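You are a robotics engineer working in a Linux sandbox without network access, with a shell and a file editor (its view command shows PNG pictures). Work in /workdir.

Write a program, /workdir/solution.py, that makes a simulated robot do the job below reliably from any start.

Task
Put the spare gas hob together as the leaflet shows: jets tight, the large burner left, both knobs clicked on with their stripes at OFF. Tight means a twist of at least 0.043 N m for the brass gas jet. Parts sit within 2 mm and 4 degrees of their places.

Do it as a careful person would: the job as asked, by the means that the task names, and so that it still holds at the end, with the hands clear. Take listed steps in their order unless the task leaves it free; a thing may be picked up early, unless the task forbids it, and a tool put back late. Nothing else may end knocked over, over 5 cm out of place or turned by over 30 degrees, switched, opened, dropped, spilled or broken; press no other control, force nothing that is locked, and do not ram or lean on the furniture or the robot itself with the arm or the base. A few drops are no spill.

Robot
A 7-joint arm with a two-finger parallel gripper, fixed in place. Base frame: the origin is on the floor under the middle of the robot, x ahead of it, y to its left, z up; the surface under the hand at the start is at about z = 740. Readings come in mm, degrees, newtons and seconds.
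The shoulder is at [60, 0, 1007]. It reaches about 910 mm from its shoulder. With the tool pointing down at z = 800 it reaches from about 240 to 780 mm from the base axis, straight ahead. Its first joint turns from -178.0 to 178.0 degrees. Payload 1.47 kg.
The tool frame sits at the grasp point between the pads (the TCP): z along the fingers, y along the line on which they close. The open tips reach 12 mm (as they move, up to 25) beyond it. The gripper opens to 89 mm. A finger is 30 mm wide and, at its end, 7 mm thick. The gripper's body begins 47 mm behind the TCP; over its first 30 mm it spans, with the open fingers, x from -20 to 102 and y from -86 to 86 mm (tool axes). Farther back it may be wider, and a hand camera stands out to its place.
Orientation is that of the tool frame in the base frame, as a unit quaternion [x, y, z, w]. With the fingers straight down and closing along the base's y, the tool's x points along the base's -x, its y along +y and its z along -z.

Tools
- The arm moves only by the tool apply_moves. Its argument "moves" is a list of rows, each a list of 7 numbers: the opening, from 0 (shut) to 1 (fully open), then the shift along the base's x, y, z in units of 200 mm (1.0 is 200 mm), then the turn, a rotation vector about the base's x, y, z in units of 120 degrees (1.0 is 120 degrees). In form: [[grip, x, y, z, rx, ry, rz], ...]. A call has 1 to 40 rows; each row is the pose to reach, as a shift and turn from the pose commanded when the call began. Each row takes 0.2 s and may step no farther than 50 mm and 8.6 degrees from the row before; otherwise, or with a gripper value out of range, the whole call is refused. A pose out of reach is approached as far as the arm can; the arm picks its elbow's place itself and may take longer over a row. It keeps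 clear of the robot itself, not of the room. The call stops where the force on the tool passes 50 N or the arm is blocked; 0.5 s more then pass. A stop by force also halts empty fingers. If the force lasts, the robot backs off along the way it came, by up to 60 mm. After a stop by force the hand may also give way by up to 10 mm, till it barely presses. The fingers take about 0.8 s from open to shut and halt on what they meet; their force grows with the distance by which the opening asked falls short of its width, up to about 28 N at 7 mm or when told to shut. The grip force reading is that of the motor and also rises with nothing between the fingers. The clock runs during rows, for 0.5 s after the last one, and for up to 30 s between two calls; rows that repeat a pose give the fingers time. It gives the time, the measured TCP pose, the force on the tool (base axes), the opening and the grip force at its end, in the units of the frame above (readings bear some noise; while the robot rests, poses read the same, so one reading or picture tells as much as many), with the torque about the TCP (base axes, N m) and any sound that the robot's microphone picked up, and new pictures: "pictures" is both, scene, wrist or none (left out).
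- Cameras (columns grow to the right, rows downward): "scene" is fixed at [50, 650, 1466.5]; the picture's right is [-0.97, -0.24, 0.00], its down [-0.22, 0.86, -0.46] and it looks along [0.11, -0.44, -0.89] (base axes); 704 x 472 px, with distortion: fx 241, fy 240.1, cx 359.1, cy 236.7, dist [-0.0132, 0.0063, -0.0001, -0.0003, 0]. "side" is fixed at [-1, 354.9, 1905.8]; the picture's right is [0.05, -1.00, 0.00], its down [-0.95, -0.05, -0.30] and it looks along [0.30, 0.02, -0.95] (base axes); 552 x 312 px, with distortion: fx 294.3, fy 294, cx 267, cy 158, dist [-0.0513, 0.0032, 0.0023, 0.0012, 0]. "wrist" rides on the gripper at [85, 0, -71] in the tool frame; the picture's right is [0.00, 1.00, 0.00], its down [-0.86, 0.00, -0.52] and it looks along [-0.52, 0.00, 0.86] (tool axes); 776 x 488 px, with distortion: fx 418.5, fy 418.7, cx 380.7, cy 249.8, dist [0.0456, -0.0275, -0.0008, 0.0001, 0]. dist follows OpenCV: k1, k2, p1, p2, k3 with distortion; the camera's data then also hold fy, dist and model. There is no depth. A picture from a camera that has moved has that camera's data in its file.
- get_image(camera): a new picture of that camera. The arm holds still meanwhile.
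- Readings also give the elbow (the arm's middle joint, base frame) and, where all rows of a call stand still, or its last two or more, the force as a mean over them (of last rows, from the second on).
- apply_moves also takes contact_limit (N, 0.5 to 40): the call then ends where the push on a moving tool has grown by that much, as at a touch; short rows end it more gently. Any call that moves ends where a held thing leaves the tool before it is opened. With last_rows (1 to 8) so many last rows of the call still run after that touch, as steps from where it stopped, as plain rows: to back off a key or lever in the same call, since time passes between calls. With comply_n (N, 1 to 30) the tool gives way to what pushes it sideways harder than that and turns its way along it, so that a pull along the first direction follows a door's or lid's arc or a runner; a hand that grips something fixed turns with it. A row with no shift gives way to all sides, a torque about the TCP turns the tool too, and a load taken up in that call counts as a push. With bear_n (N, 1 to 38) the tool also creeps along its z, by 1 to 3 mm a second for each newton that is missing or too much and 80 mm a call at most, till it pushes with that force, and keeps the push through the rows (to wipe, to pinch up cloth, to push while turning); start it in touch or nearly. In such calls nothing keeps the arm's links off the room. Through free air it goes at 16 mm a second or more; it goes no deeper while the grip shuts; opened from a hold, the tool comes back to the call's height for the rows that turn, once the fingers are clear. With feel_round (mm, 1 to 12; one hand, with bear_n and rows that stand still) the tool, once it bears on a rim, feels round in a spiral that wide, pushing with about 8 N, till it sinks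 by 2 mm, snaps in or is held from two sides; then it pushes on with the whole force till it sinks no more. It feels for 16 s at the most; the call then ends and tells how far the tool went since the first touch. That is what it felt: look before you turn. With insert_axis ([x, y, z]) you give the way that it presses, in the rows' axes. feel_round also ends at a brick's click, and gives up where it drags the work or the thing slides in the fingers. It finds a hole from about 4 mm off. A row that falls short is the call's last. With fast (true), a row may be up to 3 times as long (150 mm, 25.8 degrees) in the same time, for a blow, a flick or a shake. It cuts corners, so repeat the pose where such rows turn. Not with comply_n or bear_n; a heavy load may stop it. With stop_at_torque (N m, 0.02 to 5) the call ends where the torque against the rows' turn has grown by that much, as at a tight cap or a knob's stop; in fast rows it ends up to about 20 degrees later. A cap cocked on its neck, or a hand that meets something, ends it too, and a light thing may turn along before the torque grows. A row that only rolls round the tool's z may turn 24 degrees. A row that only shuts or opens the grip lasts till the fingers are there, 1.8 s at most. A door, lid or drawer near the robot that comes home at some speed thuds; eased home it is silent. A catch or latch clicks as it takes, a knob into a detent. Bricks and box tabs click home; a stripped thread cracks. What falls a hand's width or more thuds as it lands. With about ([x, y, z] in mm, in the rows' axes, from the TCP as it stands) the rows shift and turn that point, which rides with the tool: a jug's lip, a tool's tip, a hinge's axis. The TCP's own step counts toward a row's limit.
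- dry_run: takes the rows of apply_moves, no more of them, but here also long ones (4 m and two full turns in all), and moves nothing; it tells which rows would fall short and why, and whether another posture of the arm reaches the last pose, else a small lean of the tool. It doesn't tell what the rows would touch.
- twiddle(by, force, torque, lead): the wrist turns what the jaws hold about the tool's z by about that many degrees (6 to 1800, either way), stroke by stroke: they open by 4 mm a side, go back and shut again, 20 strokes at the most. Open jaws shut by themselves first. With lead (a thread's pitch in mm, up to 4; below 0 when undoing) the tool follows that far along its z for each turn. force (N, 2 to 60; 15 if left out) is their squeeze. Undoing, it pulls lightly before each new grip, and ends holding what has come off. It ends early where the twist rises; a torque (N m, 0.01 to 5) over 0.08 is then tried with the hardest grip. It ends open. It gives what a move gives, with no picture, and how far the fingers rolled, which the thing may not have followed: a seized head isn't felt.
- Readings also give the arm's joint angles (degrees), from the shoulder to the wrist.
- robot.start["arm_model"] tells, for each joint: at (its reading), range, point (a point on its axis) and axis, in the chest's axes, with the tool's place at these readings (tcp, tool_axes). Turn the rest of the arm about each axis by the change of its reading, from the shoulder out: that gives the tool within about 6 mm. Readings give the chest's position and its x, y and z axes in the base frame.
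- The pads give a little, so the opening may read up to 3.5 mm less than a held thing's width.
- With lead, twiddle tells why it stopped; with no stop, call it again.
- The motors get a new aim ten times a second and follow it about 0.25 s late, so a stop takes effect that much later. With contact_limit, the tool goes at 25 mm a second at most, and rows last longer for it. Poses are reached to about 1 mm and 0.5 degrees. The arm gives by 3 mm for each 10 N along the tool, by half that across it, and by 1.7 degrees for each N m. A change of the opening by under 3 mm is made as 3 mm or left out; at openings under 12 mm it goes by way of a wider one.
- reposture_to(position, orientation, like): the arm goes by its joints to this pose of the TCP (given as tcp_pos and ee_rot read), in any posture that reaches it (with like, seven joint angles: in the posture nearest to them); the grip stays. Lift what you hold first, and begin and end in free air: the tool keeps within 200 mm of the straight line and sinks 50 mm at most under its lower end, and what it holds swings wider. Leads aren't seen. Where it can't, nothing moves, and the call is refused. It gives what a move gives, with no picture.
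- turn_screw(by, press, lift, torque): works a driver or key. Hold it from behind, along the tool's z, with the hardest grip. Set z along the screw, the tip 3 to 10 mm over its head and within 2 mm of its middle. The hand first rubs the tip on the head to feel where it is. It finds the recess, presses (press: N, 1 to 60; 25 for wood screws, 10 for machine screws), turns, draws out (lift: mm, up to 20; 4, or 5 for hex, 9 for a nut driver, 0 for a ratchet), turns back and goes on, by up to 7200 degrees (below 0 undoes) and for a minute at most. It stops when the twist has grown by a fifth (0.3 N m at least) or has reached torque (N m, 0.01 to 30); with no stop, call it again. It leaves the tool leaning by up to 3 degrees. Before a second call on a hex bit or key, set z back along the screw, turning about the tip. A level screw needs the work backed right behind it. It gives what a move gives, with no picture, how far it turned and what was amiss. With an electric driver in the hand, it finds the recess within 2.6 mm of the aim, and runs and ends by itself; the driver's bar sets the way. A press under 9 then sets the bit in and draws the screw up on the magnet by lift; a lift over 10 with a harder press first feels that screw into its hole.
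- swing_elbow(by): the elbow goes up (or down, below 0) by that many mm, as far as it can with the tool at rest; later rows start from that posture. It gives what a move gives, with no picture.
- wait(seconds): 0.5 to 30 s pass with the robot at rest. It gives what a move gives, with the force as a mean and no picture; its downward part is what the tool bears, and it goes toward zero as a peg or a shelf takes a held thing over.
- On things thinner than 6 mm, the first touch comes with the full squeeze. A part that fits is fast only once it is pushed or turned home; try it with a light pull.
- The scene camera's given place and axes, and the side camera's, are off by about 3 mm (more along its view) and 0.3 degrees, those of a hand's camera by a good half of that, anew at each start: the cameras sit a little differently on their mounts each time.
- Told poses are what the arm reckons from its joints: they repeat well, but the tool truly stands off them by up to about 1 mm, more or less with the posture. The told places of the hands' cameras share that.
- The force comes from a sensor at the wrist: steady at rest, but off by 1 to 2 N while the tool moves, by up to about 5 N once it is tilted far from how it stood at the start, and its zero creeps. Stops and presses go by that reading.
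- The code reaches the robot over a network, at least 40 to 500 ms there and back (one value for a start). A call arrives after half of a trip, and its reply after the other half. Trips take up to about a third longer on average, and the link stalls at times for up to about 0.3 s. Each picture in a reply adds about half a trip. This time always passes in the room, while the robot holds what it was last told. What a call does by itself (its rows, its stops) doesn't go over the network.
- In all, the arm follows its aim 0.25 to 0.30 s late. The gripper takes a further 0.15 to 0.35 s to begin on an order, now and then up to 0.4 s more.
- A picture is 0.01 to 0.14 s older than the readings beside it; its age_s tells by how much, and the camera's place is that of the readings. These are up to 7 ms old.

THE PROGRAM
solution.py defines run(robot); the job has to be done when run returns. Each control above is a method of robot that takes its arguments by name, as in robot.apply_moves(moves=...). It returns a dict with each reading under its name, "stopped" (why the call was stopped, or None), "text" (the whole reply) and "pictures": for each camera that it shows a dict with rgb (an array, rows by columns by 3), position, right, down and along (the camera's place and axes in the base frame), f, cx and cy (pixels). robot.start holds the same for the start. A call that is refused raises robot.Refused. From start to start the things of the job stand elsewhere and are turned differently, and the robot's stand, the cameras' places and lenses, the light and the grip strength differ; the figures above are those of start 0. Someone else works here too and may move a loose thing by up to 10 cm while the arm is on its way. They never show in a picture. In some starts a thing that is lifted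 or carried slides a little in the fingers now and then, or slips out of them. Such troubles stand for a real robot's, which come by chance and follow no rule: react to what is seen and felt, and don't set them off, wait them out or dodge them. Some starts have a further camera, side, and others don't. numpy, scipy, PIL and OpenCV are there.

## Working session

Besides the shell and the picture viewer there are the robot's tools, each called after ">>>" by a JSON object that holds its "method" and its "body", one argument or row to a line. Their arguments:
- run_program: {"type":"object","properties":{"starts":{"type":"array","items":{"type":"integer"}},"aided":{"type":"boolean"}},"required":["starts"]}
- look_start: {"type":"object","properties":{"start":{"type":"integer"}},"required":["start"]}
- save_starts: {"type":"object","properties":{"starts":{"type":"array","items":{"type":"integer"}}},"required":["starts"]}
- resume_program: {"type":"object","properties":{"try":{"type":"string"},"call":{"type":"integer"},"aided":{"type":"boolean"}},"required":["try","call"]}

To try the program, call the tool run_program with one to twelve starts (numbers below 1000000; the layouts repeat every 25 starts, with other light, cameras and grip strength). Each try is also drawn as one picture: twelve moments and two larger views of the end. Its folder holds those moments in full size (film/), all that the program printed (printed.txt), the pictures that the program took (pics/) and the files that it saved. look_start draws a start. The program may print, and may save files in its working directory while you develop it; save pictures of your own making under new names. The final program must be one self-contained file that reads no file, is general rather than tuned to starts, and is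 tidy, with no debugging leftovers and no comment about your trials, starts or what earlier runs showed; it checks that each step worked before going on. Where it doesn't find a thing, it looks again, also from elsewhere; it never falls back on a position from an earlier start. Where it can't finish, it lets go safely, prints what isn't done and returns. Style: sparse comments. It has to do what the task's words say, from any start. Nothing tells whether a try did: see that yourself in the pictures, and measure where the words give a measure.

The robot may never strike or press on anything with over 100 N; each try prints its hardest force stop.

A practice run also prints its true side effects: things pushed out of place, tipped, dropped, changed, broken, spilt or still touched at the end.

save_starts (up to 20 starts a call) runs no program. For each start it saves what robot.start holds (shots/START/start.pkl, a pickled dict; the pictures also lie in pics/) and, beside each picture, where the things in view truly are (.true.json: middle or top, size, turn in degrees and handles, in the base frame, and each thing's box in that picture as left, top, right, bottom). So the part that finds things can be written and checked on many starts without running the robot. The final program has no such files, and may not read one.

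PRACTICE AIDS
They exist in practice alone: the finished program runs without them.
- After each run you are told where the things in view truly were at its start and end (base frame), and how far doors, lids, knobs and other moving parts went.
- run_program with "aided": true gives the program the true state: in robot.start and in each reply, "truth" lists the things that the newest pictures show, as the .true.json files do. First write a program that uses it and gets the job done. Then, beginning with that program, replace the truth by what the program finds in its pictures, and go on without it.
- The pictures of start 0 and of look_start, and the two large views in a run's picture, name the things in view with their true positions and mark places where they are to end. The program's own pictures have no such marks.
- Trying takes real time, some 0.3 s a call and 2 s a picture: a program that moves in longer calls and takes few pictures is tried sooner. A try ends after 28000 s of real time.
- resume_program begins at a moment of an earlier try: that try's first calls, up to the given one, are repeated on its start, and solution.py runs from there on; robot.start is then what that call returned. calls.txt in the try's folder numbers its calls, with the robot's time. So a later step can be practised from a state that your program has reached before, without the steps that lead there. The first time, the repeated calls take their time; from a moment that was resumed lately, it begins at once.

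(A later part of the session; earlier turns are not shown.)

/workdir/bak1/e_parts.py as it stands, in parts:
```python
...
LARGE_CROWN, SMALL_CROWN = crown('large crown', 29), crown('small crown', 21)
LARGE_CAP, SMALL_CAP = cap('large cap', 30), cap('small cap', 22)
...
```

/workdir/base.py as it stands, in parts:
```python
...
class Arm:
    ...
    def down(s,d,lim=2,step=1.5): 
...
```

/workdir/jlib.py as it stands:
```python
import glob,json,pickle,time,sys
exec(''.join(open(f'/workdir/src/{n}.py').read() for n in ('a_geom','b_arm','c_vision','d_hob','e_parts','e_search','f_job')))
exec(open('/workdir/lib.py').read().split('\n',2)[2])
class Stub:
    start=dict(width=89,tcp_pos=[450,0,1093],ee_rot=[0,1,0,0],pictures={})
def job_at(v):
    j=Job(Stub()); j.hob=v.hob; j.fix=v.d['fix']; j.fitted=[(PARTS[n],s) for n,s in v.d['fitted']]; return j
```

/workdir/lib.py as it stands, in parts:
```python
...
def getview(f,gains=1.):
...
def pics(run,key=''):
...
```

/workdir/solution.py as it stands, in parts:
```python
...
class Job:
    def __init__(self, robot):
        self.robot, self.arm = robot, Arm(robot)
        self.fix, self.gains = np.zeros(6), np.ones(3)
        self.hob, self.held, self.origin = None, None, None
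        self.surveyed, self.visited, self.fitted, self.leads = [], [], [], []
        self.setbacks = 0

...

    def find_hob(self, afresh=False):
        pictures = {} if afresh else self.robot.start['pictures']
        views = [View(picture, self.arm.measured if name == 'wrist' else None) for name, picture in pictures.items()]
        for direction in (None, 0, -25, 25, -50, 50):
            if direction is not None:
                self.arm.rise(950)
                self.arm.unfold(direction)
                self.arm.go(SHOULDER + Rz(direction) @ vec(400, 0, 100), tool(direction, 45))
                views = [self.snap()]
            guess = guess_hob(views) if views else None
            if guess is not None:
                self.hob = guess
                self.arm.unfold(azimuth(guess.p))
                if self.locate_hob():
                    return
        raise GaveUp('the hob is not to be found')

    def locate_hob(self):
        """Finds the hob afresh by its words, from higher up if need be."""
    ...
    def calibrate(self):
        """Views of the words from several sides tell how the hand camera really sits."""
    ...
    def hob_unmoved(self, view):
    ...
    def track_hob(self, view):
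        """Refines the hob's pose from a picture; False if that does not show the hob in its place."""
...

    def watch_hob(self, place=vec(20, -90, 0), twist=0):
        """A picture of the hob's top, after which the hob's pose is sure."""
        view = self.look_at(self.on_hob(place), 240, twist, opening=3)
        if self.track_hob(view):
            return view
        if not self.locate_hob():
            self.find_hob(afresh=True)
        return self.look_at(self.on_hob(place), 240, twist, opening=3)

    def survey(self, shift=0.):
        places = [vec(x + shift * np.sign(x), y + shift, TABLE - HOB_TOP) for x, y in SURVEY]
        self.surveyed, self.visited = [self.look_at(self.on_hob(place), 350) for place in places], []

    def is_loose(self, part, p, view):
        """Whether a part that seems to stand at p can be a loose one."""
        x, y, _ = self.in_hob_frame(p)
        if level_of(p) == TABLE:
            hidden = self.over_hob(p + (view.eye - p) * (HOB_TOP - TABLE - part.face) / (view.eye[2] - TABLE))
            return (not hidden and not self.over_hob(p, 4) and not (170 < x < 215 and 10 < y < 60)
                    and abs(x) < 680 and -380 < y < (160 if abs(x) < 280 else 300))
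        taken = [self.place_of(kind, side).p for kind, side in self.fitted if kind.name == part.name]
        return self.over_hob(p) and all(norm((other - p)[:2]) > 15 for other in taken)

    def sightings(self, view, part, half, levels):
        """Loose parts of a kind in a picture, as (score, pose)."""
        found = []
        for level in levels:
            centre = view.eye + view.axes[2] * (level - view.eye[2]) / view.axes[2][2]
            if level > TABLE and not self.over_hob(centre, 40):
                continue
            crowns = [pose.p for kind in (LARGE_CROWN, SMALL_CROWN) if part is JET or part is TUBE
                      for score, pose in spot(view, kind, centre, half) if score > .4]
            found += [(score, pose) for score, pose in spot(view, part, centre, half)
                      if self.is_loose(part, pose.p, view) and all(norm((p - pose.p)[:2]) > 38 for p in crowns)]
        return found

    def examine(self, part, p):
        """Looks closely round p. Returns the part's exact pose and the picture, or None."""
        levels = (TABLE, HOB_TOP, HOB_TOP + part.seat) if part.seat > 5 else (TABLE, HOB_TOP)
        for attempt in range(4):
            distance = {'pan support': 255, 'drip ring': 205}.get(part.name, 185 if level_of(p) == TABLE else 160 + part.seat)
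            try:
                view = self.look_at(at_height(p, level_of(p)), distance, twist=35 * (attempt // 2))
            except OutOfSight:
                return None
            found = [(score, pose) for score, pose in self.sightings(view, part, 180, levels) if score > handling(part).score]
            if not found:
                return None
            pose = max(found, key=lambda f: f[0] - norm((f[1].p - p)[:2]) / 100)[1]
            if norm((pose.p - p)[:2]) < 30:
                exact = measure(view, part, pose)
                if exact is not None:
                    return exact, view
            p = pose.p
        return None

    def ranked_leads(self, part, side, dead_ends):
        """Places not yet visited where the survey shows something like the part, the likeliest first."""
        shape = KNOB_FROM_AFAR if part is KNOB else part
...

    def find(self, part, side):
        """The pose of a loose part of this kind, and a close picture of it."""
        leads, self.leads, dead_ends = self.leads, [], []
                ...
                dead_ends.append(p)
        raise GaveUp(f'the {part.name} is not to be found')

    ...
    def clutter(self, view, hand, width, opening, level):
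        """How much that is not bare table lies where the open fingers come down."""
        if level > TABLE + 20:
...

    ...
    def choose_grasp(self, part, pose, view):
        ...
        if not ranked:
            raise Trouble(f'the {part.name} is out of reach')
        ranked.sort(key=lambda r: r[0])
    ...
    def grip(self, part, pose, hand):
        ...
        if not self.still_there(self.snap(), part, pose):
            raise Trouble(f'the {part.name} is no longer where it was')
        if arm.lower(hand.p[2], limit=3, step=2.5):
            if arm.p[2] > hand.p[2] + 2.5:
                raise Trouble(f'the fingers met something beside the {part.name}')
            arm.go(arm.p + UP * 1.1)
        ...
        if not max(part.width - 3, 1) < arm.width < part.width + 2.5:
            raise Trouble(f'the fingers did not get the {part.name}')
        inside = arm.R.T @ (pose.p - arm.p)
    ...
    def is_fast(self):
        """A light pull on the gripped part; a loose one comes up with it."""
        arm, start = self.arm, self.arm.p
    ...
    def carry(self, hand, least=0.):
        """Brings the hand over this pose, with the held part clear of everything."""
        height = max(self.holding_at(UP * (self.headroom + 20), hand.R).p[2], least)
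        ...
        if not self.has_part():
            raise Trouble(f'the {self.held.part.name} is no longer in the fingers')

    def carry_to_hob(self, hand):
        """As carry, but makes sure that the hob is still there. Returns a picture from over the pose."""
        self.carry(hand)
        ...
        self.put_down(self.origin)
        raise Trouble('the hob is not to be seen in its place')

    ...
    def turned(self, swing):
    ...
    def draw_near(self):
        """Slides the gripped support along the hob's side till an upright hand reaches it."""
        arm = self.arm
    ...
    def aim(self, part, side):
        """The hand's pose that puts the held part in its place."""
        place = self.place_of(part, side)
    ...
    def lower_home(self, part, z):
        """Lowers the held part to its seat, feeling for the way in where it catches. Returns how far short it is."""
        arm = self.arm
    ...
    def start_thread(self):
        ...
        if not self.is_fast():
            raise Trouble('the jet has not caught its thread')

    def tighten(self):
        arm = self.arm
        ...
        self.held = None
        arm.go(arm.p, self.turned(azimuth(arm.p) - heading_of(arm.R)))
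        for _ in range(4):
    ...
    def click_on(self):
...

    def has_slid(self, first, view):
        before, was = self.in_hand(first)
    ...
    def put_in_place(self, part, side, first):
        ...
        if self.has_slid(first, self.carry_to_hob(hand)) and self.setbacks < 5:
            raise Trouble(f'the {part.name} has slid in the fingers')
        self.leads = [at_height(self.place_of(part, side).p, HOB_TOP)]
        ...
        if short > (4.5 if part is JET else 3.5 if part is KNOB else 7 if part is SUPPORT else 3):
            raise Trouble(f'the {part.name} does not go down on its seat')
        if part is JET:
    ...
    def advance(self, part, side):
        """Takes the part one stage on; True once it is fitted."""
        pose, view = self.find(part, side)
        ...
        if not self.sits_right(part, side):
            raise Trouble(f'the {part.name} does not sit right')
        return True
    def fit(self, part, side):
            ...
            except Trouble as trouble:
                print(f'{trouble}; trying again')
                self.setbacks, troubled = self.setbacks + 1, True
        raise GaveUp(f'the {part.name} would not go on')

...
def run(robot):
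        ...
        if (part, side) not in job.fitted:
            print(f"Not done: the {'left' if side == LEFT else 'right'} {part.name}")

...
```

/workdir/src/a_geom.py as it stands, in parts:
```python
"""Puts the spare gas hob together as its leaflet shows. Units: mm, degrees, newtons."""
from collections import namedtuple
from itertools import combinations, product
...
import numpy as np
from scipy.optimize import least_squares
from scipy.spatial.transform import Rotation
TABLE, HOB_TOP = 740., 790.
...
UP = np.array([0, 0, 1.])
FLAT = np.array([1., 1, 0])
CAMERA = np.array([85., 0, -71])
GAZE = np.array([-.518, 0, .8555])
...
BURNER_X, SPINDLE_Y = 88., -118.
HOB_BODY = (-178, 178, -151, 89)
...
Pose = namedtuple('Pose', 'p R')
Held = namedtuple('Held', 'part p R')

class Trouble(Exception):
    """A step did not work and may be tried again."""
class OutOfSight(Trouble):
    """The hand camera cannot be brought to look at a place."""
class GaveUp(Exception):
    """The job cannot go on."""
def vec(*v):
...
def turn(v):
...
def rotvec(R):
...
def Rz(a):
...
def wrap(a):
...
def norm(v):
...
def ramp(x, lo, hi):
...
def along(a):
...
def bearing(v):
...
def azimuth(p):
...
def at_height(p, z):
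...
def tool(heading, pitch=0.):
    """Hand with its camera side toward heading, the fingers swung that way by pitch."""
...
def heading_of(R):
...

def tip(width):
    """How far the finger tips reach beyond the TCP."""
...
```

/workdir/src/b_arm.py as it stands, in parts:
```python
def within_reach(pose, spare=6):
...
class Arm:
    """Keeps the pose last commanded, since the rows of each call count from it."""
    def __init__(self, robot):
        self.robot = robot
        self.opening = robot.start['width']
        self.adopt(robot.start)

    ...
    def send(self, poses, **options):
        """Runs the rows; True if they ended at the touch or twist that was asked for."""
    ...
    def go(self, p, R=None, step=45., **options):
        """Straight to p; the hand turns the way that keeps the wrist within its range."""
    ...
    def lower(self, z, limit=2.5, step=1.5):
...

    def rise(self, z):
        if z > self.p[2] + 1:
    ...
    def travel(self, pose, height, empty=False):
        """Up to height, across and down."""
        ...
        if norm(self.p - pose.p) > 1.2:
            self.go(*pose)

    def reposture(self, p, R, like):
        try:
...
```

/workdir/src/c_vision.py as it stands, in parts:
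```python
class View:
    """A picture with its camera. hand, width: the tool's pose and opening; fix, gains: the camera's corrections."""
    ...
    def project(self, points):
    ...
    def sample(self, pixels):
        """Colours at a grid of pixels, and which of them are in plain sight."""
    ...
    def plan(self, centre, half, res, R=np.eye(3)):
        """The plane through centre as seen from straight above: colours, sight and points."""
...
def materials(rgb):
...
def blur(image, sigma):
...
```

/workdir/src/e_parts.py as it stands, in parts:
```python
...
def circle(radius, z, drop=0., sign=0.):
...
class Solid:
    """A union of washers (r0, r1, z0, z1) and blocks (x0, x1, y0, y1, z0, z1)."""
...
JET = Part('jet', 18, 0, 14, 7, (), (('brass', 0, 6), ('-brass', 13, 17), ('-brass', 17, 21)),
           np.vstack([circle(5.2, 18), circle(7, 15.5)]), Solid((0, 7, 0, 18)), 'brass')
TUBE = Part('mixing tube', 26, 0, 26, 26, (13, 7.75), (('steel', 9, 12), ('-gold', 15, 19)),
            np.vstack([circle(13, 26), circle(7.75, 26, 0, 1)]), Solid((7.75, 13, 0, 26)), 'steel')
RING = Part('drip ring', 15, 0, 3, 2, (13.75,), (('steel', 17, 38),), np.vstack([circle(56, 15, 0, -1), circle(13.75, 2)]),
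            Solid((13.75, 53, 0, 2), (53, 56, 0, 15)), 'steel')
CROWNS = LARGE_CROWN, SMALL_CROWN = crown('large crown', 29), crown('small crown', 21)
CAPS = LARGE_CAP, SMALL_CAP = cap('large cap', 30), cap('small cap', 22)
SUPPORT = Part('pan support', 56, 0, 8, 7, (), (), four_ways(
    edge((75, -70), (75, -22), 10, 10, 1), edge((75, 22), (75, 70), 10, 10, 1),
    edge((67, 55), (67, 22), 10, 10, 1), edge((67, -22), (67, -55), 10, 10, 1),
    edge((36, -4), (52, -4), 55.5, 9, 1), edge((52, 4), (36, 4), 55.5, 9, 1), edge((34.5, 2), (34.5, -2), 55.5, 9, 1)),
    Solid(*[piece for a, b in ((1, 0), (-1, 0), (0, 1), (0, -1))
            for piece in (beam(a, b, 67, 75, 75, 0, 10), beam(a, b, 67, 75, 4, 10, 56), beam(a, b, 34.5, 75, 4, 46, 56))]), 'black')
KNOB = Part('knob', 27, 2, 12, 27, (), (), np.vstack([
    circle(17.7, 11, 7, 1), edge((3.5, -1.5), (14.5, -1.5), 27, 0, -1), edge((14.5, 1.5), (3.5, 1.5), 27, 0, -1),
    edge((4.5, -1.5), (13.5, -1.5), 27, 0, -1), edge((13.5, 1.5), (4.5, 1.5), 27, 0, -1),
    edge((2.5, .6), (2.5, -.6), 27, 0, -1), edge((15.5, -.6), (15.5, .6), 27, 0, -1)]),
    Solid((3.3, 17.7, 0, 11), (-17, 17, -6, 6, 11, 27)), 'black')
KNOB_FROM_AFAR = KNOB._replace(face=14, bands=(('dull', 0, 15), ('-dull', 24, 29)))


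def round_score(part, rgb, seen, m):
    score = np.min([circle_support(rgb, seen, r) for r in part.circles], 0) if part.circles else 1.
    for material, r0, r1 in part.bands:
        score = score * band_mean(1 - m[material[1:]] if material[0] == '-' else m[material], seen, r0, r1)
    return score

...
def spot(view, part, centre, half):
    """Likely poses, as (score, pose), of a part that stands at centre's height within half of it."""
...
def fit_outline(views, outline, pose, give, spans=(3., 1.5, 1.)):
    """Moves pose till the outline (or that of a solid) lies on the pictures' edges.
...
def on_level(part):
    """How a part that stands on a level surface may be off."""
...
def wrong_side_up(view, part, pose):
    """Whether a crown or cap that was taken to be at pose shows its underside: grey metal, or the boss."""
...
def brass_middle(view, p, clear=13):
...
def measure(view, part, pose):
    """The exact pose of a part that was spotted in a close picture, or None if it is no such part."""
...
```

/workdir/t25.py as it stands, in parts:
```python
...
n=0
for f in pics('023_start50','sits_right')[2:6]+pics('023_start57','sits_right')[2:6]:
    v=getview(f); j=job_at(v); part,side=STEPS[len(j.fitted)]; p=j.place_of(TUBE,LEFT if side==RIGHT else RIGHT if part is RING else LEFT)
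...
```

```bash
cd /workdir && cat > src/e_search.py <<'E'


GRAIN = .7


def attitudes(part):
    """Turns about 13 degrees apart that a fallen part may have."""
    for tilt in np.arange(0, {TUBE.name: 91, RING.name: 53, SUPPORT.name: 40}.get(part.name, 181), 180 / 14):
        spins = range(0, 90, 6) if part is SUPPORT else range(0, 180, 30) if part is KNOB and abs(tilt - 90) > 60 else (0,)
        for way, spin in product(np.linspace(0, 360, 1 + int(27 * np.sin(np.radians(tilt))), endpoint=False), spins):
            yield Rz(way) @ turn([tilt, 0, 0]) @ Rz(spin)


def to_plan(points, eye, centre, half):
    flat = eye[:2] + (points[..., :2] - eye[:2]) * (eye[2] - centre[2]) / (eye[2] - points[..., 2:])
    return np.clip(np.rint((flat - centre[:2] + half) / GRAIN), 0, 2 * round(half / GRAIN)).astype(int)


def edge_maps(view, centre, half, material, known):
    """Plans of the edges that run beside the material in each of eight directions, but for those of known parts."""
    rgb, seen, _ = view.plan(centre, half, GRAIN)
    gy, gx = np.gradient(np.sqrt(blur(rgb, .5) + 10), axis=(0, 1))
    slopes = np.array([norm(gy * np.cos(a) - gx * np.sin(a)) for a in np.arange(8) * np.pi / 8])
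    wanted = cv2.dilate(materials(rgb)[material], np.ones((7, 7)))
    for part, pose in known:
        points = pose.p + part.solid.outline(pose, view.eye)[:, :3] @ pose.R.T
        for pixel in to_plan(points, view.eye, centre, half):
            cv2.circle(wanted, pixel.tolist(), 2, 0, -1)
    edges = np.float32(ramp(slopes - 1.5 * np.roll(slopes, 4, 0), .08, .4) * wanted)
    return np.float32([np.where(seen, blur(cv2.dilate(way, np.ones((5, 5))), 1.5), .25) for way in edges])


def rough_poses(views, part, centre, half, levels, known):
    """Tries the part in every attitude at every place within half of centre. Returns (score, pose), best first.

    levels: pairs of a height that it may rest on and a test of the places where it may do so.
    """
    span = half + 30 + 1.3 * norm(part.solid.edges[:, :2]).max()
    maps = [edge_maps(view, centre, span, part.material, known) for view in views]
    diagonal = (centre + np.arange(-half, half + 1, 3.)[:, None]) * FLAT
    places = np.dstack(np.meshgrid(diagonal[:, 0], diagonal[:, 1], 0))
    layers = [(z, mask) for z, test in levels for mask in [test(places)] if mask.any()]
    found = []
    for R in attitudes(part):
        heights = vec(*[z for z, _ in layers]) - (part.solid.edges[:, :3] @ R[2]).min()
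        score = np.float32([mask - 1. for _, mask in layers]) * 100
        for view, edges in zip(views, maps):
            outline = part.solid.outline(Pose(centre, R), view.eye)
            outline = outline[np.linspace(0, len(outline) - 1, 36).astype(int)]
            offsets, tangents, sight = outline[:, :3] @ R.T, outline[:, 3:6] @ R.T, view.eye - centre
            ways = np.rint(bearing((tangents - tangents[:, 2:] * sight / sight[2]).T) / 22.5).astype(int) % 8
            for layer, z in zip(score, heights):
                for way, pixels in zip(ways, to_plan(diagonal + UP * z + offsets[:, None], view.eye, centre, span)):
                    layer += edges[way].take(pixels[:, 1], 0).take(pixels[:, 0], 1)
        for _ in range(2):
            k, i, j = np.unravel_index(score.argmax(), score.shape)
            found.append((score[k, i, j], Pose(at_height(places[i, j], heights[k]), R)))
            score[:, max(i - 6, 0):i + 7, max(j - 6, 0):j + 7] = 0
    return sorted(found, key=lambda f: -f[0])


def middle_of(part, pose):
    return pose.p + pose.R[:, 2] * part.height / 2


def points_of(part, pose):
    return pose.p + part.solid.edges[:, :3] @ pose.R.T


def turned_over(pose, height):
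    """The pose of a part that is turned over about a level at this height above its foot."""
    return Pose(pose.p + pose.R[:, 2] * 2 * height, pose.R @ turn([180, 0, 0]))


def fallen_poses(views, part, centre, half, levels, known):
    """Poses in any attitude that fit pictures from several sides, as (share of edges that fit, pose), best first."""
    found, tried = [], []
    for _, pose in rough_poses(views, part, centre, half, levels, known):
        if len(tried) < 20 and all(norm(middle_of(part, pose) - middle_of(part, other)) > 9
                                   or pose.R[:, 2] @ other.R[:, 2] < .93 for other in tried):
            tried.append(pose)
            give = block_diag(np.eye(3) * 4, pose.R.T * 8)[:6 if part.solid.blocks else 5]
            pose, share = fit_outline(views, part.solid, pose, give, (4., 3., 2., 1.))
            if part in CROWNS + CAPS and abs(pose.R[2, 2]) > .5:
                band = 13 if part in CROWNS else 10.25
                pose = pose if pose.R[2, 2] > 0 else turned_over(pose, band)
                if np.mean([wrong_side_up(view, part, pose) for view in views]) > .5:
                    pose = turned_over(pose, band)
                pose, share = fit_outline(views, part.solid, pose, give)
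            found.append((share, pose))
    return sorted(found, key=lambda f: -f[0])
E
python3 - <<'E'
s=open('/workdir/src/a_geom.py').read()
s=s.replace("from scipy.optimize","from scipy.linalg import block_diag\nfrom scipy.optimize")
open('/workdir/src/a_geom.py','w').write(s)
s=open('/workdir/src/b_arm.py').read()
s=s.replace("""        self.opening = robot.start['width']
""","""        self.opening, self.wary = robot.start['width'], False
""")
s=s.replace("""    def rise(self, z):""","""    def descend(self, p, R=None):
        \"\"\"Down through what should be free air; by feel while things may lie in the way.\"\"\"
        if not self.wary or self.p[2] - p[2] < 2:
            self.go(p, R)
        elif self.go(p, R, step=5, contact_limit=8):
            raise Trouble('the hand met something on its way down')

    def rise(self, z):""")
s=s.replace("""            self.go(*pose)

    def reposture""","""            self.descend(*pose)

    def reposture""")
open('/workdir/src/b_arm.py','w').write(s)
E
cat > src/f_job.py <<'E'


LEFT, RIGHT = -1, 1
STEPS = ([(part, side) for part in (JET, TUBE, RING) for side in (LEFT, RIGHT)]
         + [(LARGE_CROWN, LEFT), (SMALL_CROWN, RIGHT), (LARGE_CAP, LEFT), (SMALL_CAP, RIGHT)]
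         + [(part, side) for part in (SUPPORT, KNOB) for side in (LEFT, RIGHT)])
SURVEY = ((-430, -10), (-400, -220), (-140, -230), (140, -230), (400, -220), (430, -10))
BENCH = vec(0, -112, 0)
PITCHES = (-42, 70)
PINS = [(side * BURNER_X + x, y) for side in (LEFT, RIGHT) for x, y in [(0, SPINDLE_Y), *product((-62.5, 62.5), repeat=2)]]
HOB = Solid((*np.add(HOB_BODY, (-4, 4, -4, 4)), -100, .3), *[(x - 5, x + 5, y - 5, y + 5, -9, 11) for x, y in PINS])

# Per kind of part. tips: height of the finger tips over its foot; room: for each open finger;
# entry, short: how high over its seat it may first touch and may stay; score: the least in a close picture;
# band: from where to where its widest wall reaches; lying: its tilt once it has fallen over;
# topple: the tilt from which it still drops upright; cover: the part that hides it or holds it captive.
Handling = namedtuple('Handling', 'tips room entry short score band lying topple cover')
HANDLING = {'jet': Handling(5, 5, 7, 4.7, .4, (0, 18), 90, 3, 'tube'),
            'tube': Handling(8, 5, 19, 2.5, .4, (0, 26), 90, 20, 'crown'),
            'ring': Handling(6.8, 5.5, 27, 3, .6, None, 180, 0, 'crown'),
            'crown': Handling(3, 6, 10, 2.5, .4, (8, 18), 180, 69, 'cap'),
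            'cap': Handling(7, 6, 8, 2.7, .7, (6.5, 13.5), 180, 69, None),
            'support': Handling(44, 7, 10, 3.2, .6, None, 180, 0, None),
            'knob': Handling(14, 6, 11, 3.5, .4, (0, 11), 127, 48, None)}

# width: of what the fingers take; ready: the part may be fitted from this grip.
Grasp = namedtuple('Grasp', 'hand width ready')


def kind(part):
    return part.name.split()[-1]


def handling(part):
    return HANDLING[kind(part)]


def tilt_of(pose):
    return np.degrees(np.arccos(np.clip(pose.R[2, 2], -1, 1)))


def level_of(p):
    return TABLE if p[2] < HOB_TOP - 15 else HOB_TOP


def hand_points(opening):
    """Points on the fingers, the body and the camera in the tool frame."""
    backs = (0, 7, 14, 20, 26, 32, 42, 51, 60)
    fingers = [(x, side * (opening / 2 + y), tip(opening) - back) for x in np.linspace(-15, 15, 5) for side in (-1, 1)
               for back in backs for y in (0, np.interp(back, (0, 20, 32, 60), (7, 10, 15, 33)))]
    body = [(x, y, -47) for x in np.linspace(-20, 105, 8) for y in np.linspace(-1, 1, 9) * (86 if x < 30 else 40)]
    return np.array(fingers + body)


def gripping(point, R, width):
    """The hand's pose that has point between its finger tips, near their lower corner if the hand leans."""
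    back = 11 * np.clip((R[:, 0] @ UP) / .4, -1, 1)
    return Pose(point + UP * (15 - abs(back)) * abs(R[2, 0]) - R @ vec(-back, 0, tip(width)), R)


def release(part, axis):
    """The hand's pitch for putting down a part with this axis in the tool frame, and the tilt that is then left.

    The part ends upright if that tilt is within its topple angle, else lying.
    """
    if abs(axis[1]) > .7:
        return 0., 90.
    angle = wrap(np.degrees(np.arctan2(axis[0], -axis[2])) - 14) + 14
    pitch = np.clip(angle, *PITCHES)
    if abs(angle - pitch) > handling(part).topple:
        pitch = np.clip(min((wrap(angle + way * handling(part).lying) for way in (-1, 1)), key=lambda a: abs(a - 14)), *PITCHES)
    return pitch, abs(wrap(angle - pitch))


def upright_grasps(part, pose):
    """Grasps, as (cost, grasp), from which a part that stands upright, or a ring or support that leans, is fitted."""
    foot, radial, tips = pose.p, azimuth(pose.p), handling(part).tips
    lean = Rotation.align_vectors([pose.R[:, 2]], [UP])[0].as_matrix()
    for pitch in (0, 10, 20, 30, 38) + (-15,) * bool(tilt_of(pose) > 1):
        if part is KNOB or part is SUPPORT:
            headings = bearing(lean.T @ pose.R[:, 0]) + np.arange(0, 360, 180 if part is KNOB else 90)
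            ways = [(6 * abs(pitch) + (60 * k if part is KNOB else abs(wrap(heading - radial)) / 6), heading,
                     along(heading) * (-42 if part is SUPPORT else 0)) for k, heading in enumerate(headings)]
        else:
            ways = [(abs(pitch) * (5 if part is RING or part is JET else 1) + abs(swing) / 15, radial + swing, along(radial + swing + 90) * offset)
                    for swing in range(-135, 136, 15) for offset in ((-54.5, 54.5) if part is RING else (0,))]
        for cost, heading, offset in ways:
            hand = gripping(UP * tips + offset, tool(heading, pitch), part.width)
            yield cost, Grasp(Pose(foot + lean @ hand.p, lean @ hand.R), part.width, True)


def wall_grasps(part, pose, level, pitches):
    """Grasps, as (cost, grasp), across a round part in any attitude, by which it is put down better."""
    axis, (low, high) = pose.R[:, 2], handling(part).band
    width = 2 * norm(part.solid.edges[:, :2]).max()
    centre, flat = pose.p + axis * (low + high) / 2, along(bearing(axis) + 90)
    ways = [(turn(axis * spin) @ flat, width, axis * (high - low) / 2, 0) for spin in range(0, 360, 15)]
    if part is JET or part is TUBE:
        ways += [(way * axis, part.height, flat * width / 4, 70) for way in (-1, 1)]
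    shift, depth = np.reshape(np.meshgrid(np.arange(-12, 13, 2.), (-.8, 1, 3, 4.5, 5.8, 8, 10)), (2, -1))
    for (y, width, wall, extra), pitch in product(ways, pitches):
        heading, roll = bearing(-y) - 90, -np.degrees(np.arcsin(np.clip(y[2], -1, 1)))
        twist = abs(wrap(heading - azimuth(centre)))
        if abs(roll) > 31 or twist < pitch - 18:
            continue
        R = turn(along(heading) * roll) @ tool(heading, pitch)
        inside = np.c_[shift, 0 * shift, tip(width) - depth]
        contact = inside[:, None] + np.linspace(-1, 1, 19)[:, None] * (wall @ R)
        hold = ((abs(contact[..., 0]) < 14) & (contact[..., 2] < tip(width) - 1.5)).mean(1) * 2 * norm(wall)
        corners = np.array(list(product((-15, 15), (-width / 2 - 12, width / 2 + 12), [tip(width)]))) - inside[:, None]
        clear = (centre[2] + corners @ R[2]).min(1) - level
        last, left = release(part, axis @ R)
        up = tool(0, last)[2]
        drop = ((points_of(part, pose) - centre) @ R @ up).min() - (corners @ up).min(1)
        cost = (extra + abs(roll) + abs(pitch) / 2 + twist / 20 + (70 if left > handling(part).topple else left / 5) + .7 * abs(shift)
                + 3 * (9 - np.minimum(hold, 9)) + 1.5 * (6 - np.minimum(depth, 6)) + 6 * np.maximum(drop + 1, 0))
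        for i in np.flatnonzero((hold > 2.5) & (clear > .7)):
            yield cost[i], Grasp(Pose(centre - R @ inside[i], R), width, False)


class Job:
    def __init__(self, robot):
        self.robot, self.arm = robot, Arm(robot)
        self.fix, self.gains = np.zeros(6), np.ones(3)
        self.hob, self.held = None, None
        self.surveyed, self.visited, self.fitted, self.confirmed = [], [], [], []
        self.leads, self.origins, self.strays = {}, {}, set()
        self.setbacks = 0

    # Places

    def on_hob(self, place):
        return self.hob.p + self.hob.R @ place

    def in_hob_frame(self, p):
        return (p - self.hob.p) @ self.hob.R

    @property
    def back(self):
        return bearing(self.hob.R[:, 1])

    def place_of(self, part, side):
        p = self.on_hob(vec(side * BURNER_X, SPINDLE_Y if part is KNOB else 0, part.seat))
        return Pose(p, Rz(self.back))

    def over_hob(self, p, margin=0.):
        q, (x0, x1, y0, y1) = self.in_hob_frame(p), HOB_BODY
        return (q[..., 0] > x0 - margin) & (q[..., 0] < x1 + margin) & (q[..., 1] > y0 - margin) & (q[..., 1] < y1 + margin)

    def below(self, p):
        return at_height(p, HOB_TOP if self.over_hob(p) else TABLE)

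    def on_bench(self, p):
        return norm((p - self.on_hob(BENCH))[:2]) < 35

    @property
    def headroom(self):
        """The height above which nothing stands on the table or the hob."""
        return HOB_TOP + max([11] + [part.seat + part.height for part, _ in self.fitted])

    @property
    def cruise(self):
        """The height at which the empty hand travels."""
        return self.headroom + 42 + 55 * (self.arm.wary and bool(self.strays - {JET.name}))

    def depth_in_hob(self, points):
        """How deep points reach into the hob or what is fitted to it."""
        depths = [HOB.depth(self.in_hob_frame(points))]
        for part, side in self.fitted:
            p, R = self.place_of(part, side)
            depths.append(part.solid.depth((points - p) @ R) + (6 if part is SUPPORT else 1.5))
        return np.max(depths)

    def intrusion(self, hand, opening):
        """How deep the hand would reach into the hob, its parts, the leaflet or past the table's ends."""
        points = hand_points(opening) @ hand.R.T + hand.p
        x, y, z = self.in_hob_frame(points).T
        return max(0., self.depth_in_hob(points), np.minimum(300 - abs(x), y - 150 - .35 * z).max(), abs(x).max() - 660)

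    # Looking

    def snap(self):
        picture = self.robot.get_image(camera='wrist')['pictures']['wrist']
        return View(picture, self.arm.measured, self.arm.width, self.fix, self.gains)

    def viewpoint(self, target, distance, twist=0., pitch=25):
        """A pose within reach from which the camera looks at target, from as straight above as it can."""
        side = 1 if self.in_hob_frame(target)[0] > 0 else -1
        for extra, lean, swing in product((0, 40, 90), range(pitch, 60, 5), (0, 30, -30, 60, -60, 90)):
            R = tool(azimuth(target) + twist + side * swing, lean)
            p = target - R @ (GAZE * (distance + extra) + CAMERA)
            pose = Pose(at_height(p, max(p[2], 822)), R)
            if within_reach(pose, 12) and self.intrusion(pose, 89) == 0:
                return pose
        raise OutOfSight('the hand finds no place to look from')

    def look_at(self, target, distance, twist=0., pitch=25, opening=89):
        pose = self.viewpoint(target, distance, twist, pitch)
        self.arm.rise(self.cruise)
        self.arm.opening = opening
        self.arm.travel(pose, self.cruise, empty=True)
        return self.snap()

E
python3 - <<'E'
old=open('/workdir/bak1/f_job.py').read()
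part=old[old.index('    def find_hob('):old.index('    def examine(')]
part=part.replace("[self.place_of(kind, side).p for kind, side in self.fitted if kind.name == part.name]","[self.place_of(other, side).p for other, side in self.fitted if other.name == part.name]")
part=part.replace("""[pose.p for kind in (LARGE_CROWN, SMALL_CROWN) if part is JET or part is TUBE
                      for score, pose in spot(view, kind, centre, half) if score > .4]""","""[pose.p for other in CROWNS if part is JET or part is TUBE
                      for score, pose in spot(view, other, centre, half) if score > .4]""")
a=part.index('    def watch_hob('); b=part.index('    def survey(')
part=part[:a]+'''    def watch_hob(self, place=vec(0, -55, 0), distance=275, twist=0):
        """A picture of the hob's top, after which the hob's pose is sure."""
        view = self.look_at(self.on_hob(place), distance, twist, opening=3)
        if self.track_hob(view):
            return view
        if not self.locate_hob():
            self.find_hob(afresh=True)
        return self.look_at(self.on_hob(place), distance, twist, opening=3)

'''+part[b:]
open('/workdir/src/f_job.py','a').write(part)
E
cat >> src/f_job.py <<'E'
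    def examine(self, part, p):
        """Looks closely round p for a part that rests on a level. Returns its exact pose and the picture, or None."""
        levels = (TABLE, HOB_TOP, HOB_TOP + part.seat) if part.seat > 5 else (TABLE, HOB_TOP)
        for attempt in range(4):
            distance = {'support': 255, 'ring': 205}.get(kind(part), 185 if level_of(p) == TABLE else 160 + part.seat)
            view = self.look_at(at_height(p, level_of(p)), distance, twist=35 * (attempt // 2))
            found = [(score, pose) for score, pose in self.sightings(view, part, 180, levels) if score > handling(part).score]
            if not found:
                return None
            pose = max(found, key=lambda f: f[0] - norm((f[1].p - p)[:2]) / 100)[1]
            if norm((pose.p - p)[:2]) < 30:
                exact = measure(view, part, pose)
                if exact is not None:
                    return exact, view
            p = pose.p
        return None

    def look_round(self, part, p, half):
        """Possible poses of a part that lies anyhow within half of p, from pictures taken on three sides."""
        views = [self.look_at(p, 190 + max(half / 2, norm(part.solid.edges[:, :3]).max()), twist, pitch, opening=3)
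                 for twist, pitch in ((65, 0), (-65, 0), (0, 25))]
        levels = [(TABLE + z, lambda q: ~self.over_hob(q, -10)) for z in (0, 6, 13)]
        levels += [(HOB_TOP + z, lambda q: self.over_hob(q, 10)) for z in (0, 4, 8, 13, 19, 26)]
        known = [(other, self.place_of(other, side)) for other, side in self.fitted]
        poses = [pose for share, pose in fallen_poses(views, part, p + UP * 10, half, levels, known)
                 if share > .5 and self.is_possible(part, pose)]
        return poses, views[-1]

    def is_possible(self, part, pose):
        points = points_of(part, pose)
        twins = [self.place_of(other, side).p for other, side in self.fitted if other is part]
        return (TABLE - 4 < points[:, 2].min() and self.depth_in_hob(points) < 8.5
                and all(norm(pose.p - p) > 15 for p in twins))

    def settled(self, part, pose):
        """The pose made exact where the part lies on the table or the hob as such parts do."""
        if part is TUBE and pose.R[:, 2] @ (UP + self.hob.R[:, 0] / 2) < 0:
            pose = turned_over(pose, 13)
        middle = middle_of(part, pose)
        if abs(tilt_of(pose) - handling(part).lying) < 10:
            R = Rz(bearing(pose.R[:, 2])) @ turn([0, handling(part).lying - tilt_of(pose), 0]) @ Rz(-bearing(pose.R[:, 2])) @ pose.R
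            flat = Pose(middle - R[:, 2] * part.height / 2, R)
            gap = points_of(part, flat)[:, 2].min() - level_of(middle)
            if abs(gap) < 3.5:
                return Pose(flat.p - UP * gap, R)
        return pose

    def examine_fallen(self, part, p):
        """As examine, for a part in any attitude."""
        poses, view = self.look_round(part, at_height(p, level_of(p)), 24 if self.on_bench(p) and part.name not in self.strays else 99)
        if poses and norm((middle_of(part, poses[0]) - p)[:2]) > 40:
            p = middle_of(part, poses[0])
            poses, view = self.look_round(part, at_height(p, level_of(p)), 15)
        if not poses:
            return self.examine(part, p)
        pose = self.settled(part, poses[0])
        if tilt_of(pose) > 8:
            return pose, view
        return self.examine(part, pose.p) or ((pose, view) if pose.p[2] > TABLE + 4 else None)

    def ranked_leads(self, part, side, dead_ends):
        """Places not yet visited where the survey shows something like the part, the likeliest first."""
        shapes = [KNOB_FROM_AFAR if part is KNOB else part] + [blob(part)] * (part.name in self.strays and part in (TUBE, *CROWNS))
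        ranked = [(min(score, .85) + .05 * np.tanh(side * self.in_hob_frame(pose.p)[0] / 200) - .25 * (pose.p[2] > TABLE)
                   - .15 * sum(norm(pose.p - other) < 60 for other in dead_ends), pose.p)
                  for view, shape in product(self.surveyed, shapes) for score, pose in self.sightings(view, shape, 320, (TABLE, HOB_TOP))
                  if score > .75 * handling(part).score]
        leads = []
        for _, p in sorted(ranked, key=lambda r: -r[0]):
            if all(norm(p - other) > 25 for other in leads + [place for other, place in self.visited if other is part]):
                leads.append(p)
        return leads[:6]

    def find(self, part, side):
        """The pose of a loose part of this kind, and a close picture of it."""
        leads, dead_ends = self.leads.pop(part.name, []), []
        if leads and part.name in self.strays and self.over_hob(leads[0], 30):
            leads += [self.on_hob(vec(way * BURNER_X, -40, 0)) for way in (side, -side)]
        for search in range(5):
            if search > 1:
                self.survey(shift=(0, 50, -40)[search - 2])
                self.surveyed.append(self.look_at(self.on_hob(vec(0, -30, 0)), 300))
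            if search > 2:
                self.strays.add(part.name)
            for p in self.ranked_leads(part, side, dead_ends) if search else leads:
                self.visited.append((part, p))
                try:
                    found = (self.examine_fallen if part.name in self.strays and part is not JET else self.examine)(part, p)
                except OutOfSight:
                    found = None
                if found:
                    return found
                dead_ends.append(p)
        raise GaveUp(f'the {part.name} is not to be found')

    # Gripping

    def clutter(self, view, hand, width, opening):
        """How much that is not bare table lies where the open fingers come down."""
        x, y = np.meshgrid(np.linspace(-20, 20, 11), np.linspace(width / 2 + 4, opening / 2 + 24, 10))
        weight = np.tile(ramp(y, opening / 2 + 26, opening / 2 + 8), (2, 1))
        R = Rz(heading_of(hand.R))
        foot = at_height(hand.p + hand.R[:, 2] * tip(opening), TABLE + 10)
        points = foot + np.tile(x, (2, 1))[..., None] * R[:, 0] + np.vstack([y, -y])[..., None] * R[:, 1]
        rgb, seen = view.sample(view.project(points))
        return float(((1 - materials(rgb)['red']) * seen * weight).sum() / weight.sum())

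    def choose_grasp(self, part, pose, view):
        middle = middle_of(part, pose)
        level, options = level_of(points_of(part, pose).min(0)), []
        if tilt_of(pose) < 1 or not handling(part).band:
            options += upright_grasps(part, pose)
        if handling(part).band:
            pitches = (-20, 0, 10, 20, 30, 38) + (45, 70) * bool(self.on_bench(middle))
            options += [(cost + 200 * bool(options), grasp) for cost, grasp in wall_grasps(part, pose, level, pitches)]
        ranked = []
        for cost, grasp in sorted(options, key=lambda o: o[0]):
            if ranked and cost > min(r[0] for r in ranked) + 12:
                break
            hand, opening = grasp.hand, grasp.width + 2 * handling(part).room
            if within_reach(hand) and within_reach(Pose(at_height(hand.p, self.headroom + 45), hand.R), 0):
                depth = self.intrusion(hand, opening)
                cost += 60 * depth + 100 * (depth > 0)
                if level == TABLE and part is not SUPPORT and not (part is KNOB and grasp.ready):
                    cost += 150 * self.clutter(view, hand, grasp.width, opening)
                ranked.append((cost, grasp))
        if not ranked:
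            raise Trouble(f'the {part.name} is out of reach')
        ranked.sort(key=lambda r: r[0])
        close = [grasp for cost, grasp in ranked if cost < ranked[0][0] + 12]
        return close[self.misses % len(close)]

    def still_there(self, view, part, pose):
        if part is JET:
            seen = brass_middle(view, middle_of(JET, pose), 8)
            return seen is not None and norm(seen - middle_of(JET, pose)) < (7 if abs(pose.R[2, 2]) > .9 else 4.5)
        now, share = fit_outline([view], part.outline, pose, on_level(part))
        return share > .4 and norm(now.p - pose.p) < 3

    def grip(self, part, pose, grasp):
        arm, (hand, width, ready), points = self.arm, grasp, points_of(part, pose)
        place = at_height(middle_of(part, pose), level_of(points.min(0)))
        self.leads[part.name] = [place]
        self.visited += [(other, place) for other, _ in STEPS]
        arm.rise(self.cruise)
        arm.opening = width + 2 * handling(part).room
        arm.wary |= self.intrusion(hand, arm.opening) > 0
        way = (UP - hand.R[:, 1] * hand.R[2, 1]) / (1 - hand.R[2, 1] ** 2)
        tips = (hand.p + hand_points(width) @ hand.R.T)[:, 2].min()
        above = Pose(hand.p + way * (points[:, 2].max() - tips + 12), hand.R)
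        arm.travel(above, max(above.p[2], self.cruise), empty=True)
        if (part is JET or tilt_of(pose) < 1) and self.misses < 3 and not self.still_there(self.snap(), part, pose):
            raise Trouble(f'the {part.name} is no longer where it was')
        if arm.go(hand.p - way * 3 * (hand.R[2, 0] > .8), step=2.5, contact_limit=3):
            if arm.p[2] > hand.p[2] + 2.5:
                raise Trouble(f'the fingers met something beside the {part.name}')
            arm.go(arm.p + UP * 1.1)
        arm.grip(0)
        if not max(width - 3, 1) < arm.width < width + 2.5:
            raise Trouble(f'the fingers did not get the {part.name}')
        inside, axes = arm.R.T @ (pose.p - arm.p), arm.R.T @ pose.R
        inside[1] = np.sign(inside[1]) * 54 if part is RING else -axes[1, 2] * part.height / 2 * (not ready)
        self.held = Held(part, inside, axes, width)
        if ready and tilt_of(pose) < 1 and place[2] == TABLE:
            self.origins[part.name] = pose

    def has_part(self):
        return self.held is not None and self.arm.width > max(self.held.width - 3, 1)

    def held_at(self, hand):
        """The held part's pose when the hand is at this one."""
        return Pose(hand.p + hand.R @ self.held.p, hand.R @ self.held.R)

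    def is_fast(self):
        """A light pull on the gripped part; a loose one comes up with it."""
        arm, start = self.arm, self.arm.p
        if not arm.go(start + UP * 12, step=1.5, contact_limit=9 if self.held.part is SUPPORT else 4):
            return False
        arm.go(start)
        return True

    def ease_out(self):
        """Lifts a part that lies against a burner up and away from it."""
        middle = middle_of(self.held.part, self.held_at(self.arm.measured))
        for side in (LEFT, RIGHT):
            away = (middle - self.place_of(JET, side).p) * FLAT
            if 20 < norm(away) < 75:
                self.arm.go(self.arm.p + UP * 16 + away / norm(away) * 10, step=2, contact_limit=8)

    def resting(self, place, R):
        """The hand's pose that has the held part rest on a level surface at place."""
        pose = self.held_at(Pose(0, R))
        return Pose(place - at_height(middle_of(self.held.part, pose), points_of(self.held.part, pose)[:, 2].min()), R)

    def carry(self, hand, least=0.):
        """Brings the hand over this pose, with the held part clear of everything."""
        height = max(least, *[self.resting(UP * (self.headroom + 20), R).p[2] for R in (self.arm.R, hand.R)])
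        self.arm.travel(Pose(at_height(hand.p, height), hand.R), height)
        if not self.has_part():
            raise Trouble(f'the {self.held.part.name} is no longer in the fingers')

    def carry_to_hob(self, hand):
        """As carry, but makes sure that the hob is still there. Returns a picture from over the pose."""
        self.carry(hand)
        view = self.snap()
        if self.setbacks >= 3 or self.hob_unmoved(view):
            return view
        for x in (20, -30):
            self.carry(Pose(self.on_hob(vec(x, -125, 0)), tool(self.back, np.clip(pitch_of(hand.R), 0, 20))), 880)
            if self.hob_unmoved(self.snap()):
                self.carry(hand)
                return self.snap()
        self.put_back()
        raise Trouble('the hob is not to be seen in its place')

    def let_go(self):
        middle = middle_of(self.held.part, self.held_at(self.arm.measured))
        self.leads[self.held.part.name] = [self.below(middle)]
        self.arm.grip(min(self.arm.width + 9, 89))
        self.held = None

    def resting_hand(self, place, headings=()):
        """A pose for putting the held part down at place as nearly upright as may be, with one of these headings if possible."""
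        pitch, now = release(self.held.part, self.held.R[:, 2])[0], heading_of(self.arm.R) - azimuth(self.arm.p)
        others = azimuth(place) + now + np.array(sorted(range(-180, 180, 10), key=abs))
        hands = [self.resting(place, tool(heading, pitch)) for heading in (*headings, *others)
                 if pitch - 18 <= abs(wrap(heading - azimuth(place))) < 140]
        hands = [hand for hand in hands if within_reach(hand)]
        if not hands:
            raise Trouble(f'the {self.held.part.name} cannot be put down')
        raised = (Pose(hand.p + UP * 3, hand.R) for hand in hands)
        return next((hand for hand, up in zip(hands, raised) if self.intrusion(up, self.arm.width + 9) == 0), hands[0])

    def put_down(self, hand):
        arm = self.arm
        self.carry(hand)
        arm.descend(at_height(arm.p, min(arm.p[2], hand.p[2] + 18)))
        if not arm.lower(hand.p[2] - 8, step=1.5):
            arm.lower(self.resting(UP * (TABLE - 8), arm.R).p[2], step=2)
        self.let_go()

    def put_back(self):
        """Puts the held part where such a part was last taken from the table."""
        origin = self.origins.get(self.held.part.name)
        if origin is None:
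            return self.put_down(self.resting_hand(self.on_hob(BENCH)))
        self.put_down(self.resting_hand(origin.p, bearing(origin.R[:, 0]) + np.arange(0, 360, 90) if self.held.part is SUPPORT else ()))

    def put_on_bench(self, headings=()):
        """Puts the held part between the spindles: upright if the hand turns so far, else so that a low hand can take it."""
        part, bench = self.held.part, self.on_hob(BENCH)
        pitch, left = release(part, self.held.R[:, 2])
        if left > handling(part).topple and handling(part).lying < 180:
            headings = [self.back + (50 if part is KNOB else 90) + 180 - bearing(tool(0, pitch) @ self.held.R[:, 2])]
        if left > 3:
            self.strays.add(part.name)
        hand = self.resting_hand(bench, headings)
        if not self.over_hob(self.arm.p):
            self.carry_to_hob(hand)
        self.put_down(hand)

    def draw_near(self):
        """Slides the gripped support along the hob's side till an upright hand reaches it."""
        arm = self.arm
        upright, way = tool(heading_of(arm.R)), -self.hob.R[:, 1]
        start = arm.p + arm.R[:, 2] * 25 + UP * 25
        distance = next((d for d in range(30, 160, 10) if within_reach(Pose(start + way * d + UP * 90, upright), 15)), 160)
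        arm.go(arm.p + UP * 1.5)
        arm.go(arm.p + way * distance, step=5, contact_limit=12)
        self.let_go()

    # Fitting

    def in_hand(self, view):
        """How far forward the held part seems to sit in the hand, and the share of its outline that fits."""
        ahead, across = along(heading_of(view.hand.R)), view.hand.R[:, 1]
        give = np.array([[*ahead * 5, 0, 0, 0], [*across, 0, 0, 0], [0, 0, 0, *across * 3]])
        pose, share = fit_outline([view], self.held.part.outline, self.held_at(view.hand), give)
        return (pose.p - view.hand.p) @ view.hand.R[:, 0], share

    def has_slid(self, first, view):
        (before, was), (now, share) = self.in_hand(first), self.in_hand(view)
        return share < .55 * was or abs(now - before) > 2.5

    def aim(self, part, side):
        """The hand's pose that puts the held part in its place."""
        place, pitch = self.place_of(part, side).p, release(part, self.held.R[:, 2])[0]
        headings = [self.back] if part is KNOB or part is SUPPORT else azimuth(place) + vec(0, 30, -30, 60, -60, 45, -45, 15, -15)
        hands = [Pose(place - R @ self.held.p, R) for R in [tool(heading, pitch) for heading in headings]]
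        return next((hand for hand in hands if within_reach(hand, 12) and self.intrusion(hand, self.arm.width + 9) < 2), hands[0])

    def lower_home(self, part, z):
        """Lowers the held part to its seat, feeling for the way in where it catches. Returns how far short it is."""
        arm = self.arm
        arm.descend(at_height(arm.p, z + handling(part).entry + 3))
        arm.lower(z - 6)
        for reach in (2, 3.5):
            if arm.p[2] < z + handling(part).short:
                break
            arm.send([Pose(arm.p, arm.R)] * 3, bear_n=4, feel_round=reach, insert_axis=[0, 0, -1])
            arm.lower(z - 6)
        return arm.p[2] - z

    def start_thread(self):
        for _ in range(2):
            self.arm.send([Pose(self.arm.p, Rz(-12 * k) @ self.arm.R) for k in range(1, 6)], bear_n=3)
        if not self.is_fast():
            raise Trouble('the jet has not caught its thread')

E
python3 - <<'E'
old=open('/workdir/bak1/f_job.py').read()
part=old[old.index('    def tighten('):old.index('    def has_slid(')]
part=part.replace("arm.go(arm.p, self.turned(azimuth(arm.p) - heading_of(arm.R)))","arm.go(arm.p, Rz(azimuth(arm.p) - heading_of(arm.R)) @ arm.R)")
open('/workdir/src/f_job.py','a').write(part)
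s=open('/workdir/src/a_geom.py').read()
s=s.replace("'part p R')","'part p R width')").replace("def tip(width):","def pitch_of(R):\n    return np.degrees(np.arctan2(R[2, 0], -R[2, 2]))\n\n\ndef tip(width):")
open('/workdir/src/a_geom.py','w').write(s)
s=open('/workdir/src/e_parts.py').read()
s=s.replace("""KNOB_FROM_AFAR = KNOB._replace(face=14, bands=(('dull', 0, 15), ('-dull', 24, 29)))
""","""KNOB_FROM_AFAR = KNOB._replace(face=14, bands=(('dull', 0, 15), ('-dull', 24, 29)))


def blob(part):
    \"\"\"The part as a mere patch of its colour on the table.\"\"\"
    radius = part.width / 2
    return part._replace(face=13, circles=(), bands=((part.material, 0, radius - 3), ('red', radius + 12, radius + 17)))
""")
open('/workdir/src/e_parts.py','w').write(s)
E
cat >> src/f_job.py <<'E'
    def put_in_place(self, part, side):
        first, hand = self.snap(), self.aim(part, side)
        if self.has_slid(first, self.carry_to_hob(hand)) and self.setbacks < 5:
            raise Trouble(f'the {part.name} has slid in the fingers')
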